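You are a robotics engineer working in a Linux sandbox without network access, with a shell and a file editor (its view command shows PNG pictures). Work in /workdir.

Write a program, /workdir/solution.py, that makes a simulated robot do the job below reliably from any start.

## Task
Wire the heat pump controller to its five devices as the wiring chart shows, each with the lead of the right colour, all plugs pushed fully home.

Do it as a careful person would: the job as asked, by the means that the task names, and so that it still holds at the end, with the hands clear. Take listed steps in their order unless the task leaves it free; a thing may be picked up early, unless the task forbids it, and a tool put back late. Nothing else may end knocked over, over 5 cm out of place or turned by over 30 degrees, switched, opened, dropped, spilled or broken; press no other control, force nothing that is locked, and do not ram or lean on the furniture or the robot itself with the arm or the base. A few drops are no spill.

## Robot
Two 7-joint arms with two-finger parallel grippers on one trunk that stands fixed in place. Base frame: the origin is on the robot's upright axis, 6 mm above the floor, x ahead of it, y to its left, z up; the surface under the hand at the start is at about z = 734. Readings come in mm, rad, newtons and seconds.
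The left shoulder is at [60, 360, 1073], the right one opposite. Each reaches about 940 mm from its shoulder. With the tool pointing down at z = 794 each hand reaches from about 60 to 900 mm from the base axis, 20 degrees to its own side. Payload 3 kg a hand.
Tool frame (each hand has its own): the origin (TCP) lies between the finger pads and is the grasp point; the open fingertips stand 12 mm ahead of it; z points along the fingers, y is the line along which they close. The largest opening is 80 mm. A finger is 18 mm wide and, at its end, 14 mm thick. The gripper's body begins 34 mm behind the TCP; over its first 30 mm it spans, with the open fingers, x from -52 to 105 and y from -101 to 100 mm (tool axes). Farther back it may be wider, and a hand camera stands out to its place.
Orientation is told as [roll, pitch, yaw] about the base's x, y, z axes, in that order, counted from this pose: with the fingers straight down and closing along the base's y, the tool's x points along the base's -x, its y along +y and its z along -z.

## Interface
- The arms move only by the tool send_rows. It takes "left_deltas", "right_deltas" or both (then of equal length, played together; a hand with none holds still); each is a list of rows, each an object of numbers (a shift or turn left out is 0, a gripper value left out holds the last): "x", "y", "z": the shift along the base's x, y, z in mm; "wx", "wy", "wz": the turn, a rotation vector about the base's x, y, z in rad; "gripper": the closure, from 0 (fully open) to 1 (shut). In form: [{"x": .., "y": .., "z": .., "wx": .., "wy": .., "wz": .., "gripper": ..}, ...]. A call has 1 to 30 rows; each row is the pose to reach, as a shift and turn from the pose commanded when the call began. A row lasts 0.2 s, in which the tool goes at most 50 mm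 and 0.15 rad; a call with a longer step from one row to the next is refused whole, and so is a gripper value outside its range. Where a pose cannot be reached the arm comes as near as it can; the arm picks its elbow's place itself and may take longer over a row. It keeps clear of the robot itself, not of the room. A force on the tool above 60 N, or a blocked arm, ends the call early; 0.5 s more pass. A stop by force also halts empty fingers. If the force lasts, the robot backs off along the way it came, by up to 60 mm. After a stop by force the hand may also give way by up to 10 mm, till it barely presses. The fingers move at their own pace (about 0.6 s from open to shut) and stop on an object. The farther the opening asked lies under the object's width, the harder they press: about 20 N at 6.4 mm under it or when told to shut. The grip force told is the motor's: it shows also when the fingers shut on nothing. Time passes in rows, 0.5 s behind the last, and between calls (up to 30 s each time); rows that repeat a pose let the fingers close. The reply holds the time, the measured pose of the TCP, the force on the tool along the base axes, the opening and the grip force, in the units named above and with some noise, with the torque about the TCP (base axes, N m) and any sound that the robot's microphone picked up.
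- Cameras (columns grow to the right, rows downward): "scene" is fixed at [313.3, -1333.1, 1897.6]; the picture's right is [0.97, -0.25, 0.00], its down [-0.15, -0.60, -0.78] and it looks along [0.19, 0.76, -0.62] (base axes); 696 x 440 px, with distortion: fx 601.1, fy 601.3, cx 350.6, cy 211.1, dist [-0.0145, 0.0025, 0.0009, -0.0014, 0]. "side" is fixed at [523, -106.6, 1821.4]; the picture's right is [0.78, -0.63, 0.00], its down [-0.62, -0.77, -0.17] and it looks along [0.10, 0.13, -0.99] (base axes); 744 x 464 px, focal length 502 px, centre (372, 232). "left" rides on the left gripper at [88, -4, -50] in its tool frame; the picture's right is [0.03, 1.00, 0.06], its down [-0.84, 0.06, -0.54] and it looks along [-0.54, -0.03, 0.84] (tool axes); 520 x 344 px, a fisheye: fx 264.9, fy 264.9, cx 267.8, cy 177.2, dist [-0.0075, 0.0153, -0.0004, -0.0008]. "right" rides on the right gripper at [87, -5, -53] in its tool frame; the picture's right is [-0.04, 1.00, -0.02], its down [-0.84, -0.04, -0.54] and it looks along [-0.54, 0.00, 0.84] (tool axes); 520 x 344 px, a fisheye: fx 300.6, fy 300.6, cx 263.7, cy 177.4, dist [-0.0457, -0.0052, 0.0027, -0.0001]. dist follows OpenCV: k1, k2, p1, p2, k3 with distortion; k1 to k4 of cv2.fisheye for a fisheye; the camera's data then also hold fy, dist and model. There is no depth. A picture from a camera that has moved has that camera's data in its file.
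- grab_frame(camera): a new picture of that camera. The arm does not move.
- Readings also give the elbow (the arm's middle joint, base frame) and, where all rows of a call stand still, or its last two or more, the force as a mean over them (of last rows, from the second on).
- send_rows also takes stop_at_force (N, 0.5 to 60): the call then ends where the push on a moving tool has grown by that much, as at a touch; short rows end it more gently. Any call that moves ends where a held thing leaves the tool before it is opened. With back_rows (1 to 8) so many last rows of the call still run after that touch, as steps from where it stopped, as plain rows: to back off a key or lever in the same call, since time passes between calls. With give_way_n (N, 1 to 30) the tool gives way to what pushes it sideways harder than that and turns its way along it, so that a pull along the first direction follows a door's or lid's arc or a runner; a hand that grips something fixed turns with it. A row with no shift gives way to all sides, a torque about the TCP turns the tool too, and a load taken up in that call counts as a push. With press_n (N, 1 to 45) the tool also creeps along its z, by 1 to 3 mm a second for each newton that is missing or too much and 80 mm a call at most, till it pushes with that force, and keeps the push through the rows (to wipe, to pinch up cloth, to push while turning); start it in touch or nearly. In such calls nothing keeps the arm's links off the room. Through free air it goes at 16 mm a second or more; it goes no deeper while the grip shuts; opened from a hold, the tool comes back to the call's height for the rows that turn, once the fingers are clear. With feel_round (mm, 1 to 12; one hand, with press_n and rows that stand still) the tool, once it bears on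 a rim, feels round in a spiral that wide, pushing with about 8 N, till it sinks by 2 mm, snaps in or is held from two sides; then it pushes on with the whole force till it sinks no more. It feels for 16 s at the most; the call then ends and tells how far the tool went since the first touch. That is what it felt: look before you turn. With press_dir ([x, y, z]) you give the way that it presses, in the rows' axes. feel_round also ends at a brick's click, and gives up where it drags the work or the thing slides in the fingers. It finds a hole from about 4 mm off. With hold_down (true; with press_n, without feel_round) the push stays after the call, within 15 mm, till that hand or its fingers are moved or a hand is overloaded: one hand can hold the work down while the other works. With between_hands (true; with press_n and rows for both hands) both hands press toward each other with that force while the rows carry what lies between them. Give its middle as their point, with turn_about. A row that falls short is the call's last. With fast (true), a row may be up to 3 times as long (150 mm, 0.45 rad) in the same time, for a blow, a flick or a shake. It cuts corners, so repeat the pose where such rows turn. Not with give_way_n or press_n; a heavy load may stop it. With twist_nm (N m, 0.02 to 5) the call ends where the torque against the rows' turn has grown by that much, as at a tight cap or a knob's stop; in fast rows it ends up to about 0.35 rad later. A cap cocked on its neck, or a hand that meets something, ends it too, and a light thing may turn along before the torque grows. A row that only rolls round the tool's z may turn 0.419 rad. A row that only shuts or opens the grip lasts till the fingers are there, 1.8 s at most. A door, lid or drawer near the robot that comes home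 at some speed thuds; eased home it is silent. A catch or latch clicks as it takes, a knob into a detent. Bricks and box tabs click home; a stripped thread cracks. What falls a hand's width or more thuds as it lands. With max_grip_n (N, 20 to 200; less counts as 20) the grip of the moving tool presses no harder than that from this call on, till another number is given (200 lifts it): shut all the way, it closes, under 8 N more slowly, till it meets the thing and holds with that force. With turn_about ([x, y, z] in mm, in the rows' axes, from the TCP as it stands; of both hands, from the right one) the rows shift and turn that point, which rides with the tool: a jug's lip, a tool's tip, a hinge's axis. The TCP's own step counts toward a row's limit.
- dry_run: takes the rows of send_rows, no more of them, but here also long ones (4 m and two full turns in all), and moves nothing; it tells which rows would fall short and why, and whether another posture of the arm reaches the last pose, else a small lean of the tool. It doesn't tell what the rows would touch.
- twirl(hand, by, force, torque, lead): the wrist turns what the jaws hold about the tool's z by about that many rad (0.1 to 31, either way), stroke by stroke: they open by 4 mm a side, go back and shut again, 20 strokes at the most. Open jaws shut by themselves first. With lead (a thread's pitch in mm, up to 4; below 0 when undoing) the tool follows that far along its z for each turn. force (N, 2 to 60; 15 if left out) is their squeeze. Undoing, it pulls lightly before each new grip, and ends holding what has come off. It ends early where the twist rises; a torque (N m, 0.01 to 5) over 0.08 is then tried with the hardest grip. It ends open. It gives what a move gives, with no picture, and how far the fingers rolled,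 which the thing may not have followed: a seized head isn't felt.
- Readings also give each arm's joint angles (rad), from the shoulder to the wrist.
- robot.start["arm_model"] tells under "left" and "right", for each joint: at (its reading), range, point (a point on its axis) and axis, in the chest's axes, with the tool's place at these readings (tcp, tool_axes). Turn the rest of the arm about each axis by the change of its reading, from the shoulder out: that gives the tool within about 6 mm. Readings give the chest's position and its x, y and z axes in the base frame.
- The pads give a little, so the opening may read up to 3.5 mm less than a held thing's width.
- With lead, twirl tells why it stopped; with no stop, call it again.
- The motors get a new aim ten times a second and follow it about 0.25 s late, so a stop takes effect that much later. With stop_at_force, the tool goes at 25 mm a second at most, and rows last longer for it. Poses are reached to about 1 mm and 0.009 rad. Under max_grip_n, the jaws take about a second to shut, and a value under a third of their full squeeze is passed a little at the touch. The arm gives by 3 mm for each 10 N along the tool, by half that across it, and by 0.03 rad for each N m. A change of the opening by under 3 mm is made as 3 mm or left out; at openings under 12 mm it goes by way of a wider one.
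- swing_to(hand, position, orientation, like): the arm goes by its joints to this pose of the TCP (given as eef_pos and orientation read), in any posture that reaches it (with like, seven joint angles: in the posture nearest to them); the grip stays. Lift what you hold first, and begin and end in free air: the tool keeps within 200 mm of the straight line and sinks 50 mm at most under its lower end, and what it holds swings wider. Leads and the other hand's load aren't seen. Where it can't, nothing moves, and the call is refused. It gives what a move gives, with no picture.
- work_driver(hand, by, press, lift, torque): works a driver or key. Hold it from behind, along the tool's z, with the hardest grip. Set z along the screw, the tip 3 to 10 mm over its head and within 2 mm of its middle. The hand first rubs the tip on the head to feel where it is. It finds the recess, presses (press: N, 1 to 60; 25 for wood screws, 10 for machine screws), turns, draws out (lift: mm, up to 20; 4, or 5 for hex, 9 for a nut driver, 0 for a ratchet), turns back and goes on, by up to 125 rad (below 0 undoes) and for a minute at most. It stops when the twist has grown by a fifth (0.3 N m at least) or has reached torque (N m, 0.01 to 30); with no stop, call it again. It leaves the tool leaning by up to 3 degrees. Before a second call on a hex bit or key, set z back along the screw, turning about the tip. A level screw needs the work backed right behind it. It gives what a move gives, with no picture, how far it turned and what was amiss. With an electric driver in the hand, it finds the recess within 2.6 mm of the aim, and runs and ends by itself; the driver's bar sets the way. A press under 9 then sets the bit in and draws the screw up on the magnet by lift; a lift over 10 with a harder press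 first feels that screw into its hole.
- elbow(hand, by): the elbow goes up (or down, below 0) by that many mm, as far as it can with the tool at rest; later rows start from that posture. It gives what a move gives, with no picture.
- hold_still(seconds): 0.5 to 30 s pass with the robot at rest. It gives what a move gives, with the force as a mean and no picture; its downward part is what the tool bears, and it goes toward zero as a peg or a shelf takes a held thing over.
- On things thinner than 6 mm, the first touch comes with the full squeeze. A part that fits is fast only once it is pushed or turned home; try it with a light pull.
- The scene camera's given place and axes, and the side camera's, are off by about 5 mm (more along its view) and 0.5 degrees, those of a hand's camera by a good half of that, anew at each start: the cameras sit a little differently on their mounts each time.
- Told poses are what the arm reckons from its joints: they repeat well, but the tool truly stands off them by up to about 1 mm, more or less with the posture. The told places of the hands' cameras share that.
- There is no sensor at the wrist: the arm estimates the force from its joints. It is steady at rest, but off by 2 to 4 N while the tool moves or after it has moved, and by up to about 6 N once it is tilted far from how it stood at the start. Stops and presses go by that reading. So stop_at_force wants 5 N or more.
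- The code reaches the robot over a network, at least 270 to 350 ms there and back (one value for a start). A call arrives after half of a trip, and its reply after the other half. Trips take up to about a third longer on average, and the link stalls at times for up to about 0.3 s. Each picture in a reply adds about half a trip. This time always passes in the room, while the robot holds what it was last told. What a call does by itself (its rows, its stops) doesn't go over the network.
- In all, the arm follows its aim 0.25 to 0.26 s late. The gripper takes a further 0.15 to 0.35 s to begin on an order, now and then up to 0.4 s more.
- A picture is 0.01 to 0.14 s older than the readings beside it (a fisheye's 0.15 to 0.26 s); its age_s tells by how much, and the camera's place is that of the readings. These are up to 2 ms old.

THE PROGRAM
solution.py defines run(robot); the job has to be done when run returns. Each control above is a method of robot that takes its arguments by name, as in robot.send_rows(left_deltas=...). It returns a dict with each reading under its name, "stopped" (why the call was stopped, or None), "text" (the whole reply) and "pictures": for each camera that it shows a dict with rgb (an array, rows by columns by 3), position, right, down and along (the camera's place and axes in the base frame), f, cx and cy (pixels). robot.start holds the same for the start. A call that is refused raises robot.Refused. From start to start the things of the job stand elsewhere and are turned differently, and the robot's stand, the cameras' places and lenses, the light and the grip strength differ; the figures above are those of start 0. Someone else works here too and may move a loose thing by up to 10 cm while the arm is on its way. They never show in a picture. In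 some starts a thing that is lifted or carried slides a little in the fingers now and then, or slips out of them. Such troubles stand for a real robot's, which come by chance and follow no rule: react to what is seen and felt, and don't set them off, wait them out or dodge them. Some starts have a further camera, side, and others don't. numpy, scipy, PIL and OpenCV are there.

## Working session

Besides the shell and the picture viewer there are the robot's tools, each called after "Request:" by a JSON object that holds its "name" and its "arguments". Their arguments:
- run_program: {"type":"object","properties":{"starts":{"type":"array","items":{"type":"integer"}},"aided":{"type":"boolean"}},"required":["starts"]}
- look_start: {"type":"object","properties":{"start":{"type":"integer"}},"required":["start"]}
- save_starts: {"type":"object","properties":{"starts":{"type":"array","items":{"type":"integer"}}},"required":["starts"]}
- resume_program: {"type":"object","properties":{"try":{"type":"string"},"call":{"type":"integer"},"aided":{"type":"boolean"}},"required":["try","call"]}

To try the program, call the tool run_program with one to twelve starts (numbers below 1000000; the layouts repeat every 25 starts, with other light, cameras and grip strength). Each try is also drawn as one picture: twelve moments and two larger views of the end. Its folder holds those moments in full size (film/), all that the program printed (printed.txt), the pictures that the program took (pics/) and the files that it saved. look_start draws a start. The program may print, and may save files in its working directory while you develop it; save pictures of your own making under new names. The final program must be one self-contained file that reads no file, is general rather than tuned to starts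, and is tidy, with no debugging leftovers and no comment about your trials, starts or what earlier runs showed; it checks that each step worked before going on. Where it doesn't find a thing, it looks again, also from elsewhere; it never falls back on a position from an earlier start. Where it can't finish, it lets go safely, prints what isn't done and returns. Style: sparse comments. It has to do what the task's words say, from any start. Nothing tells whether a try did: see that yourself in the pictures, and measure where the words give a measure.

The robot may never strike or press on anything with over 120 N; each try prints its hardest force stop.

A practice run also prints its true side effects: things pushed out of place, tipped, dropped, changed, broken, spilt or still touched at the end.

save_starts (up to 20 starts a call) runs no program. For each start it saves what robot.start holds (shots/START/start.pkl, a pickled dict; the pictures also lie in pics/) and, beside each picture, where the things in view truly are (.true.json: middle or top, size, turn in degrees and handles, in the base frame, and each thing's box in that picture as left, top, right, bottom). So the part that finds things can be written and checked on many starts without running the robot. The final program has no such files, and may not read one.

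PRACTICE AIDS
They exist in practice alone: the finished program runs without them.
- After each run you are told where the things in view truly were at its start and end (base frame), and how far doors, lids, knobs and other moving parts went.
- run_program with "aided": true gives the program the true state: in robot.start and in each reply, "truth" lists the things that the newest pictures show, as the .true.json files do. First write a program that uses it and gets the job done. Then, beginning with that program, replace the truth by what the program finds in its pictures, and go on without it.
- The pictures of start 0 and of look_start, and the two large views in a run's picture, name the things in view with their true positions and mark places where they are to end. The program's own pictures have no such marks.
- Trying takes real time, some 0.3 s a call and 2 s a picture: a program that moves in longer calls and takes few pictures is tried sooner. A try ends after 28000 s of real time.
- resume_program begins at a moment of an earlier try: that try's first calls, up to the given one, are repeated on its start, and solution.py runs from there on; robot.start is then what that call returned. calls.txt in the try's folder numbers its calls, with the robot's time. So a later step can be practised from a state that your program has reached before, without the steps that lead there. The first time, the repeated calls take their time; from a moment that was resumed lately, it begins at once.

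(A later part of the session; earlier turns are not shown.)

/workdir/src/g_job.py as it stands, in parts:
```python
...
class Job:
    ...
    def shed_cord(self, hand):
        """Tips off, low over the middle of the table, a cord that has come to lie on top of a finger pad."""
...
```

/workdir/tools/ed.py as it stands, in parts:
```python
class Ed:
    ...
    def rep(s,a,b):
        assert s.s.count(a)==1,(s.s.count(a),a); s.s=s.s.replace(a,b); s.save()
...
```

```bash
cd /workdir && wc -l src/*.py && grep -n "draped_finger\|shed_cord" -n src/*.py
```

```text
  117 src/a_geom.py
  184 src/b_jacks.py
   99 src/c_chart.py
  340 src/d_leads.py
  142 src/e_arms.py
  372 src/f_plan.py
  432 src/g_job.py
 1686 total
src/d_leads.py:269:def draped_finger(view, bare_picture):
src/g_job.py:185:    def shed_cord(self, hand):
src/g_job.py:189:            finger = draped_finger(arms.look(hand), arms.first_pictures[hand])
src/g_job.py:382:        self.shed_cord(hand)
```

```bash
cd /workdir && cat src/g_job.py
```

```text
# ---------------------------------------------------------------- the job

CARRY_HEIGHT = 240.0
SEATING_FORCE = 50.0
CORD_PULL = 25.0
PIN_LENGTH = 9.2
BUCKLED = 3.3
MOST_STEPS = 60


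class Unfinished(Exception):
    """The job cannot be taken any further."""


class Job:
    def __init__(self, robot):
        self.arms = Arms(robot)
        self.row = self.wiring = self.scene = None
        self.seated, self.seat_readings, self.setbacks = set(), {}, []

    def view_pairs(self, place, pairs):
        """Pictures from mirrored poses; while one hand is near the middle, the other keeps outside."""
        views = []
        for inner, outer in pairs:
            for near, far in (HANDS, HANDS[::-1])[:1 if inner == outer else 2]:
                views += self.arms.look_from({near: place(SIDE[near], *inner), far: place(SIDE[far], *outer)})
        return views

    def before_row(self, sign, gap, side, height, yaw, lean):
        return pose(self.row.point(gap, sign * side, height), self.row.yaw + sign * yaw, lean)

    def survey(self):
        """Finds the jacks and reads the chart, from other places again where that fails."""
        def in_room(sign, x, y, z, yaw, lean):
            return pose([x, sign * y, z], sign * yaw, lean)

        def gather(new):
            for view in new:
                view.rings = spot_rings(view)
            views.extend(new)
            return find_jacks(views)

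        views = []
        for shift in (0, 35, -35):
            earlier, wide = len(views), (560 + shift, 330, 1020, 0, 0.4)
            jacks = gather(self.view_pairs(in_room, [
                (wide, wide), ((590, 70 + shift, 1030, 0, 0.75), (610, 360 + shift, 960 + shift, -0.5, 0.3))]))
            if len(jacks) < 8:
                continue
            self.row = Row(jacks)
            jacks = gather(self.view_pairs(self.before_row, [
                ((130, 50 + shift, 160, 0.7, 0.3), (130, 340 + shift, 160, -0.7, 0.3)),
                ((120, 130 + shift, 150, -0.9, 0.2), (120, 280 + shift, 130, 0, 0.45)),
                ((80, 100 + shift, 130, 0, 0.05), (70, 300 + shift, 170, 0, -0.15))]))
            if len(jacks) < 10:
                continue
            mounts, jacks = calibrate(views, jacks)
            if len(jacks) == 10:
                self.row = Row(jacks)
                self.wiring = read_chart([view.remounted(mounts[view.hand]) for view in views[earlier:]], self.row)
            if self.wiring:
                self.arms.mounts = mounts
                return
        raise Unfinished("the chart could not be read" if len(jacks) == 10 else "the ten jacks were not found")

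    def look_at_table(self, untouched, shift):
        """Finds the leads; where a plug is missing, it looks from more places."""
        top, edge = (70, 230 + shift, 215, 0, -0.36), (235, 250 + shift, 200, 0, -0.1)
        usual = [(top, top), ((200, 100 - shift, 230, 0, 0.0), (135, 380, 220, 0, -0.15))]
        further = [(edge, edge), ((50, 50 + shift, 190, 0, -0.25), (130, 470 + shift, 200, -0.4, 0.0))]
        everything = len(self.row.jacks)
        before, views = len(self.scene.plugs) if self.scene else everything, []
        for pairs, enough in ((usual, everything), (further, before), (usual, 0)):
            views = views[-6:] + [classify(view, self.row) for view in self.view_pairs(self.before_row, pairs)]
            self.row.depth = self.row.depth or table_depth(views, self.row)
            self.scene = Scene(views, self.row, self.wiring, untouched)
            if len(self.scene.plugs) >= enough:
                break
        self.check_seats()

    def check_seats(self):
        """Keeps as seated what has not crept out, judged more strictly after a pop was heard and at the end."""
        strict = "pop" in self.arms.sounds or len(self.seated) == len(self.row.jacks)
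        self.arms.sounds.clear()
        plugged = set(self.scene.plugged)
        self.seat_readings = {jack: readings for jack, readings in self.seat_readings.items() if jack in plugged}
        self.seated = {jack for jack in self.seated & plugged if self.creep(jack) < (1.05 if strict else 2.4)}
        for jack in self.seated:
            self.seat_readings[jack].append(self.shortfall(jack))

    def shortfall(self, jack):
        """How far the pictures put a plug from home."""
        return (self.row.jacks[jack] - self.scene.plugged[jack].centre) @ self.row.normal - HOME_GAP * self.row.scale

    def creep(self, jack):
        return self.shortfall(jack) - np.median(self.seat_readings.get(jack) or 0.6)

    def mark_seated(self, jack, *readings):
        self.seated.add(jack)
        self.seat_readings[jack] = list(readings)

    def above(self, start, height, gap=-np.inf):
        """The pose brought to a height over the table, and at least so far from the faces."""
        back = max(gap - self.row.gap(start[:3]), 0)
        return shifted(start, (self.row.table + height - start[2]) * UP - back * self.row.normal)

    def height(self, hand):
        return self.arms.aim[hand][2] - self.row.table

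    def still_there(self, step):
        """A last look from above the grip, in case the lead has been moved meanwhile."""
        found_again = any(np.linalg.norm(failed.grip.point - step.grip.point) < 3 for failed in self.setbacks)
        if found_again or step.action == "push_home":
            return True
        view = classify(self.arms.look(step.grip.hand), self.row)
        if step.grip.length:
            path = self.scene.path(step.plug)
            stretch = path[np.linalg.norm(path - step.grip.point, axis=1) < 25]
            layer = view.layers[COLOURS.index(step.plug.colour)] + 1 - view.layers[SHOWN]
            return view.sample(stretch[None], cv2.dilate(layer, np.ones((5, 5)))).mean() > 0.45
        centres = step.plug.centre + np.array(list(itertools.product((-2, -1, 0, 1, 2), (-2, -1, 0, 1, 2), (0,))))
        scores = plug_scores([view], self.row, step.plug.colour, centres, np.tile(step.plug.axis, (len(centres), 1)))
        note('  pre-grasp score', scores.max().round(2), centres[scores.argmax()] - step.plug.centre)
        return scores.max() > 0.45 * step.plug.score

    def pick(self, step):
        arms, grip, hand, idle = self.arms, step.grip, step.grip.hand, OTHER[step.grip.hand]
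        beside, height = shifted(grip.pose, grip.entry), grip.pose[2] - self.row.table
        way_in = [within_reach(hand, self.above(beside, 170, 115)), self.above(beside, max(height + 40, 115))]
        if not arms.move_together({hand: way_in, idle: [rest_pose(idle)]}, opening=grip.opening, rest=2):
            return False
        arms.straighten(idle)
        if not self.still_there(step) or not arms.move(hand, self.above(beside, height + 30), step=13):
            return False
        across = [beside, beside] + 2 * [shifted(grip.pose, grip.entry[2] * UP)] if grip.entry.any() else []
        if not arms.move(hand, *across, grip.pose, step=5, rest=0, stop_at_force=18, touching=True):
            note('  touched early', arms.aim[hand][2] - grip.pose[2], arms.force(hand))
            if arms.aim[hand][2] > grip.pose[2] + 5:
                return False
        note('  down', arms.measured(hand) - grip.pose, arms.force(hand), arms.opening(hand))
        arms.move(hand, opening=0, rest=2, touching=True)
        note('  gripped', arms.opening(hand))
        if grip.length:
            return 0.5 < arms.opening(hand) < 11
        return abs(arms.opening(hand) - 13.3 * self.row.scale) < 2.2

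    def way_across(self, step, goal, height):
        """The way up and across to above a goal, as near to the height as the lead's length allows."""
        lowest, way = max(step.grip.pose[2] - self.row.table + 30, 75), []
        for corner in (self.arms.aim[step.grip.hand], goal):
            corner, top = self.above(corner, 0, 70 if height > 150 else 115), height
            for mate in self.scene.plugged.values():
                if mate.colour == step.plug.colour:
                    span = np.linalg.norm((corner[:3] - mate.centre + 30 * mate.axis)[:2])
                    top = min(top, 45 + np.sqrt(max((CORD_LENGTH - 70 - step.grip.length) ** 2 - span ** 2, 0)))
            way.append(within_reach(step.grip.hand, self.above(corner, max(top, lowest), 115 * (top < 110))))
        return [self.above(self.arms.aim[step.grip.hand], max(lowest, self.height(step.grip.hand)))] + way

    def carry(self, step, goal, height):
        """Carries high, to keep the cord off the other leads, and low if the cord is held back."""
        hand, plug = step.grip.hand, step.plug
        if np.linalg.norm(self.row.jacks - plug.centre - 24 * plug.axis, axis=1).min() < 10:
            self.arms.move(hand, shifted(self.arms.aim[hand], -15 * self.row.normal), step=5)
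        return any(self.arms.move(hand, *self.way_across(step, goal, top), step=22, rest=0, stop_at_force=CORD_PULL)
                   for top in (height, 80))

    def let_go(self, hand, opening):
        """Opens and draws back, tilting the hand where a cord holds it."""
        arms = self.arms
        arms.move(hand, opening=max(opening, arms.opening(hand) + 6), rest=2, touching=True)
        start, height = arms.aim[hand], self.height(hand)
        arms.move(hand, self.above(shifted(start, arms.measured(hand)[:3] - start[:3]), height + 8),
                  self.above(start, max(height + 20, 112), self.row.gap(start[:3]) + 8), step=22, rest=0)
        arms.move(hand, opening=FULL_OPENING, rest=2)
        slack, clear = (within_reach(hand, self.above(start, *place)) for place in ((160, 70), (225, 180)))
        way = []
        for roll, pitch in ((0, -0.6), (0.6, 0), (-0.6, 0), (0, 0.6), (0, 0)):
            if arms.move(hand, *way, clear, stop_at_force=18) or not arms.reply["stopped"]:
                break
            note('  caught')
            way = [slack, slack + [0, 0, 0, roll, pitch, 0], clear + [0, 0, 0, roll, pitch, 0]]

    def shed_cord(self, hand):
        """Tips off, low over the middle of the table, a cord that has come to lie on top of a finger pad."""
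        arms, row = self.arms, self.row
        for roll in (0.9, 1.2, 1.2):
            finger = draped_finger(arms.look(hand), arms.first_pictures[hand])
            if not finger:
                return
            high = pose(row.point(125, np.clip(row.side(arms.aim[hand][:3]), -330, 330), 200), row.yaw)
            low = self.above(high, 140)
            tipped = low + [0, 0, 0, finger * roll, 0, 0]
            arms.move(hand, high, low, tipped, shifted(tipped, -50 * finger * row.right), stop_at_force=18, rest=0)
            arms.move(hand, high, stop_at_force=18, rest=2)

    def level_with(self, hand, gap, height):
        """The hand's pose at this gap and height, no farther along the row."""
        start = self.arms.aim[hand]
        return within_reach(hand, np.r_[self.row.point(gap, self.row.side(start[:3]), height), start[3:]])

    def put_back(self, hand):
        """Lowers what the hand still holds onto the middle of the table."""
        arms, height = self.arms, self.height(hand)
        if arms.opening(hand) > 1 and height > 32:
            way = [self.level_with(hand, self.row.depth / 2, level) for level in (max(height, 75), 50)]
            arms.move(hand, *way, step=20, stop_at_force=CORD_PULL)
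            arms.move(hand, self.above(arms.aim[hand], 20), step=5, stop_at_force=18, touching=True)

    def lift_clear(self, hand):
        """Lifts all of the held lead, and lets its other end come down on the open table."""
        places = (max(self.row.gap(self.arms.aim[hand][:3]), 60), 120), (100, 300), (100, CORD_LENGTH + 75), (100, 300)
        self.arms.move(hand, *(self.level_with(hand, *place) for place in places), step=22, stop_at_force=CORD_PULL)

    def dangles(self, hand, colour):
        """Looks along the table's edge with the other hand."""
        arms, row, other = self.arms, self.row, OTHER[hand]
        side = row.side(arms.aim[hand][:3])
        lookout = pose(row.point(row.depth - 30, side + 290 * SIDE[other], 210), row.yaw, -0.2)
        view = classify(arms.look_from({other: lookout - [0, 0, 0, 0.45 * SIDE[other], 0, 0]})[0], row)
        arms.move(other, rest_pose(other))
        return runs_over_edge(view, row, colour, side)

    def keep_on_table(self, hand, colour):
        """Lays a wholly loose lead afresh if its other end hangs over the edge, since the rest would follow."""
        for _ in range(3):
            if self.arms.opening(hand) < 1 or self.height(hand) > 40 or not self.dangles(hand, colour):
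                return
            self.lift_clear(hand)
            self.put_back(hand)

    def lay_down(self, step):
        hand, length, target = step.grip.hand, step.grip.length, step.target
        ahead = step.grip.facing * length * direction(target[5])
        change = target - step.grip.pose
        height = min(max(length + 45, 50 + 0.5 * np.linalg.norm(change[:3]) + 70 * abs(change[5])), CARRY_HEIGHT)
        if not self.carry(step, shifted(target, 0.85 * ahead), height):
            return False
        way = [self.above(shifted(target, 0.8 * ahead), min(max(length + 10, 60), self.height(hand))),
               self.above(shifted(target, 0.25 * ahead), min(max(0.6 * length, 50), self.height(hand))), target]
        return self.arms.move(hand, *(within_reach(hand, part) for part in way), step=14)

    def haul_in(self, step):
        hand, start = step.grip.hand, self.arms.aim[step.grip.hand]
        root = step.plug.centre - 25 * step.plug.axis
        radius = min(step.grip.length - 50, 220)
        outward = heading(start[:3] - root)
        way = [self.above(start, max(self.height(hand) + 20, 45))]
        for rise in (0.6, 1.2, np.pi / 2 + np.arcsin(min(45 / radius, 1)) * (step.grip.length < 280)):
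            way.append(within_reach(hand, pose(root + radius * direction(outward, rise), start[5])))
        way.append(self.above(pose(root + radius * unit(way[-1][:3] + step.target[:3] - 2 * root), start[5]), 170, 90))
        return self.arms.move(hand, *way, self.above(step.target, 60), step.target, step=12, stop_at_force=CORD_PULL)

    def press_in(self, hand, home, heard, most):
        """Pushes on in short moves, giving way sideways, till the plug has snapped in and bears on its stop."""
        arms, normal, last_depth, last_push, afterwards = self.arms, self.row.normal, -np.inf, 0.0, 0
        for _ in range(12):
            push, depth = self.push_on(hand), self.depth(hand, home)
            snapped = "snap" in arms.sounds[heard:]
            note('    at %.1f force %.1f' % (depth, push), arms.sounds[heard:], self.off_line(hand, home)[1:])
            if push > (SEATING_FORCE if snapped else most) or depth > 6 + 2 * snapped:
                break
            if SEATING_FORCE - 6 < push < last_push + 1 and depth < last_depth + 0.3:
                break
            if afterwards > 1 or afterwards and depth < last_depth + 0.7 or not snapped and self.buckled(hand, home):
                break
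            aside = np.clip(0.25 * (arms.force(hand) + push * normal), -1.2, 1.2) * ramp(push, 2, 8)
            ahead = min((SEATING_FORCE + 5 - push) / 6, 3) * normal
            arms.move(hand, shifted(arms.aim[hand], aside + ahead), step=2, touching=True)
            last_depth, last_push, afterwards = depth, push, afterwards + snapped
        return "snap" in arms.sounds[heard:]

    def push_on(self, hand):
        return -self.arms.force(hand) @ self.row.normal

    def depth(self, hand, home):
        return (self.arms.measured(hand) - home)[:3] @ self.row.normal

    def off_line(self, hand, home):
        return (self.arms.measured(hand) - home)[:3] - self.depth(hand, home) * self.row.normal

    def buckled(self, hand, home):
        return np.linalg.norm(self.off_line(hand, home)) > BUCKLED

    def regrip(self, hand, home):
        """Lets a plug that binds half way in straighten itself, and takes it again."""
        self.arms.move(hand, shifted(home, (self.depth(hand, home) + 0.5) * self.row.normal), step=3, touching=True)
        for opening in (22, 0):
            self.arms.move(hand, opening=opening, rest=2, touching=True)

    def line_up(self, hand, level, expected, seen, trust):
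        """The pose that has the held plug home, and that pose shifted to bring a tilted plug's pin onto the jack."""
        offset = seen.centre - self.arms.measured(hand)[:3] - expected
        held = expected + offset * np.minimum(trust * (1 + 0.5 * ramp(abs(offset), 2, 4)), 1)
        marked, lean = ramp(abs(seen.axis[2]), 0.03, 0.07), -level[4]
        rise = seen.axis[2] * min(trust * (1 + 0.4 * marked), 1)
        leeway = min(lean - 0.14, (reach(hand, shifted(level, -held))[1][0] - 8) / 220)
        tilt = np.clip(rise * marked, lean - 0.45, max(leeway, 0))
        home = pose(level[:3] - turn(-tilt * self.row.right) @ held, level[5], lean - tilt)
        return home, shifted(home, (0.9 - 28 * (rise - tilt)) * UP)

    def insert(self, hand, home, aimed):
        """Brings the pin into the jack, by feel if it meets the rim, and presses. Tells whether it snapped in."""
        arms, normal, heard = self.arms, self.row.normal, len(self.arms.sounds)
        arms.move(hand, shifted(aimed, -16 * normal), step=5)
        arms.move(hand, shifted(aimed, -6 * normal), shifted(home, -3.5 * normal), step=2.5, touching=True)
        entered = self.depth(hand, home) + PIN_LENGTH
        if self.push_on(hand) > 7 and entered < 2.2 and "snap" not in arms.sounds[heard:]:
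            note('    missed', entered, arms.force(hand))
            arms.move(hand, shifted(aimed, (entered - PIN_LENGTH - 2) * normal), step=4)
            arms.feel_for_hole(hand, normal)
            home = shifted(home, self.off_line(hand, home))
        if self.press_in(hand, home, heard, 36):
            return True
        if self.buckled(hand, home) or not 3.5 - PIN_LENGTH < self.depth(hand, home) < 6:
            return False
        note('    regrip')
        self.regrip(hand, home)
        return self.press_in(hand, home, heard, SEATING_FORCE)

    def plug_in(self, step):
        """A plug that slides in the fingers part way in is left standing there, to be pushed home next."""
        arms, hand, row, grip, plug = self.arms, step.grip.hand, self.row, step.grip, step.plug
        level = pose(row.jacks[step.jack] - HOME_GAP * row.scale * row.normal, row.yaw, -grip.pose[4] - plug.rise)
        expected = tool_axes(*level[3:]) @ ((grip.point - grip.pose[:3]) @ tool_axes(*grip.pose[3:]) * [1, 0, 1])
        skew = wrap(grip.pose[5] - heading(plug.axis))
        expected += ((plug.centre - grip.point) @ plug.axis + 0.5 + 9 * skew ** 2) * row.normal
        ready = shifted(level, -expected - 26 * row.normal)
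        if not (self.carry(step, ready, CARRY_HEIGHT) and arms.move(hand, self.above(ready, 95, 60), step=20, rest=0)):
            return False
        doubts = sum(failed.plug.colour == plug.colour and failed.action == "plug_in" for failed in self.setbacks)
        for trust in (0.6, 1.0, 0.0):
            if not arms.move(hand, ready, step=10, rest=2) or arms.opening(hand) < 10:
                return False
            guess = Plug(plug.colour, arms.measured(hand)[:3] + expected, row.normal)
            seen = held_plug(arms.look(hand), row, guess)
            note('inhand %.2f' % seen.score, (seen.centre - guess.centre) @ np.c_[row.normal, -row.right, UP], np.degrees(seen.axis[2]).round(1), arms.force(hand))
            if seen.score < 0.5 - 0.04 * doubts or (seen.centre - guess.centre) @ row.normal > 9 + 2 * doubts:
                return False
            home, aimed = self.line_up(hand, level, expected, seen, trust * (seen.score > 0.6))
            if self.insert(hand, home, aimed):
                self.mark_seated(step.jack)
                return True
            if self.depth(hand, home) > 6:
                if self.push_on(hand) > 10:
                    return True
                break
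        arms.move(hand, shifted(home, -14 * row.normal), ready, step=10)
        return False

    def draw_out(self, step):
        """Unplugs a lead, lifts it clear and plugs it in again."""
        hand = step.grip.hand
        self.seated.discard(step.jack)
        self.arms.move(hand, shifted(self.arms.aim[hand], -25 * self.row.normal), step=5)
        self.lift_clear(hand)
        return self.plug_in(step)

    def push_home(self, step):
        """A plug is home if it snaps in, or bears on its stop where it sat before. One that stays stuck comes out."""
        arms, hand, normal, jack = self.arms, step.grip.hand, self.row.normal, step.jack
        home = shifted(step.grip.pose, (self.shortfall(jack) + 2.5) * normal)
        if self.press_in(hand, home, len(arms.sounds), SEATING_FORCE):
            self.mark_seated(jack)
        elif self.push_on(hand) > SEATING_FORCE - 8 and self.creep(jack) < (1.6 if jack in self.seat_readings else 0.2):
            self.mark_seated(jack, self.shortfall(jack))
        elif any(failed.action == "push_home" and failed.jack == jack for failed in self.setbacks):
            arms.move(hand, step.grip.pose, shifted(step.grip.pose, -25 * normal), step=5)
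            self.put_back(hand)
        return jack in self.seated

    def take(self, step):
        hand, colour = step.grip.hand, step.plug.colour
        picked = self.pick(step)
        done = picked and getattr(self, step.action)(step)
        if picked and not done and step.action != "push_home":
            self.put_back(hand)
        if picked and self.seated.isdisjoint(self.wiring[colour]):
            self.keep_on_table(hand, colour)
        self.let_go(hand, 20 if step.grip.length else 26)
        self.shed_cord(hand)
        return done

    def wire_up(self):
        last, untouched, idle = None, [], 0
        for _ in range(MOST_STEPS):
            self.look_at_table(untouched, 25 * idle)
            unseated = set(self.scene.plugged) - self.seated
            step = Planner(self.row, self.wiring, self.scene, self.setbacks).next_step(unseated, last, idle > 0)
            note('scene', self, self.scene, step)
            if len(self.seated) == len(self.row.jacks):
                return
            idle = 0 if step else idle + 1
            if idle > 2:
                raise Unfinished("no plug that is still to go in can be found and gripped")
            untouched = [plug for plug in self.scene.loose if step and plug is not step.plug]
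            last = step if step and self.take(step) else None
            note('  done' if last else '  FAILED')
            if last and last.jack is not None:
                self.setbacks = [earlier for earlier in self.setbacks if earlier.plug.colour != last.plug.colour]
            elif step:
                self.setbacks.append(step)
        raise Unfinished("too many steps went wrong")

    def withdraw(self):
        """Lays down whatever is still held, and takes the hands clear."""
        for hand in HANDS:
            with contextlib.suppress(self.arms.robot.Refused):
                if self.scene and self.arms.opening(hand) < 17:
                    self.put_back(hand)
                    self.let_go(hand, 26)
                self.arms.move(hand, rest_pose(hand))

    def report(self, reason):
        print("Not finished:", reason)
        for colour in COLOURS:
            missing = len(set(self.wiring[colour]) - self.seated) if self.wiring else 2
            if missing:
                print(f"The {colour} lead has {missing} of its plugs not home.")


def run(robot):
    job = Job(robot)
    try:
        job.survey()
        job.wire_up()
        print("All ten plugs are home.")
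    except (Unfinished, robot.Refused) as reason:
        job.report(reason)
    finally:
        job.withdraw()
```

```bash
cd /workdir && sed -n 255,300p src/d_leads.py && cat tools/build.sh
```

```text
    spots = grid(row.origin, -row.normal, row.right, gaps, np.arange(-400, 400, 8))
    bare, shown = (sum(view.sample(spots, view.layers[layer]) for view in views).sum(0) for layer in (BARE, SHOWN))
    return float(gaps[np.argmax(bare > 0.7 * shown + 10)])


def runs_over_edge(view, row, colour, side):
    """Whether a cord leaves the table's front edge, near a place along the row, and does not come back."""
    rim = grid(row.point(row.depth, side, 2), row.right, row.normal, np.arange(-240, 240), [-7, 3, 7, 11])
    hits = view.sample(rim, view.layers[COLOURS.index(colour)]) > 0.25
    beyond, *before = (ndimage.label(ndimage.binary_closing(line, iterations=2))[1] for line in hits)
    note('  edge', int(beyond > 0 and np.median(before) == 1), beyond, before)
    return beyond > 0 and np.median(before) == 1


def draped_finger(view, bare_picture):
    """The finger that a cord lies across, as the sign of its y in tool axes, or 0. Bare fingers are grey and black."""
    outline = [(x, 40) for x in range(2, 9)] + [(9, y) for y in range(40, 51)]
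    spots = np.array([[(x, sign * y, z) for x, y in outline for z in range(-7, 5)] for sign in (1, -1)])
    spots = spots @ view.tool.T + view.tcp
    before = view.sample(spots, cv2.dilate(bare_picture.max(-1), np.ones((3, 3)))) + 10.0
    black, now = before < 1.3 * np.percentile(before, 40), view.sample(spots, cv2.blur(view.rgb, (3, 3))) + 10.0
    shade = np.log(now / np.median(now[black], 0))
    shares = ((np.ptp(shade, axis=-1) > 0.5) | black & (shade.min(-1) > 0.7)).mean(1)
    note('  pads', shares)
    return (1, -1)[shares.argmax()] * bool(shares.max() > 0.03)


def plug_at_jack(views, row, colour, jack):
    """The plug that stands straight in this jack, if there is one."""
    centres = row.jacks[jack] - np.arange(15.0, 32.0, 0.2)[:, None] * row.normal
    scores = plug_scores(views, row, colour, centres, np.tile(row.normal, (len(centres), 1)))
    plug = Plug(colour, centres[ndimage.gaussian_filter1d(scores, 4).argmax()], row.normal, float(scores.max()))
    note('jackfit', colour, jack, round(plug.score, 2), round(float(row.gap(plug.centre)), 1))
    if plug.score > 0.22 and row.gap(plug.centre) > 25:
        free = refine_plug(views, row, plug)
        aside = np.linalg.norm(np.cross(free.centre - plug.centre, row.normal))
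        note('  askew?', colour, jack, round(plug.score, 2), round(free.score, 2), aside, np.degrees(np.arccos(free.axis @ row.normal)))
        if free.score > max(plug.score + 0.1, 0.45) and aside > 2.5:
            return None
    return plug if plug.score > 0.22 else None


class Scene:
    """The leads as a set of pictures shows them."""

    def __init__(self, views, row, wiring, earlier):
#!/bin/bash
cd /workdir
if [ "$1" = final ]; then cat src/*.py | grep -v -E '^\s*note\(' > solution.py; else cat src/*.py $2 tools/debug_tail.py > solution.py; fi
python3 -m py_compile solution.py && wc -l solution.py
```

```bash
cd /workdir && python3 - <<'E'
exec(open('/workdir/tools/ed.py').read())
e=Ed('d_leads'); e.rep("bool(shares.max() > 0.03)","bool(shares.max() > 0.08)")
e=Ed('g_job'); e.rep("""        self.shed_cord(hand)
        return done""","""        if step.grip.length:
            self.shed_cord(hand)
        return done""")
E
grep -n "0.08)" src/d_leads.py; grep -n -B2 -A2 "self.shed_cord(hand)" src/g_job.py
tools/build.sh final; awk 'length>120' solution.py; grep -n "note" solution.py; tools/build.sh debug; cp -r src tmp/src_030
```

```text
41:             ramp(r, 0.25, 0.55) * ramp(b, -0.12, 0.08) * ramp(warm, 0.04, 0.12) * ramp(warm, 0.65, 0.5)]
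42:    bare = ramp(np.hypot(warm, cold), 0.2, 0.08) * ramp(g, 0.55, 0.3)
279:    return (1, -1)[shares.argmax()] * bool(shares.max() > 0.08)
381-        self.let_go(hand, 20 if step.grip.length else 26)
382-        if step.grip.length:
383:            self.shed_cord(hand)
384-        return done
385-
1669 solution.py
1723 solution.py
```

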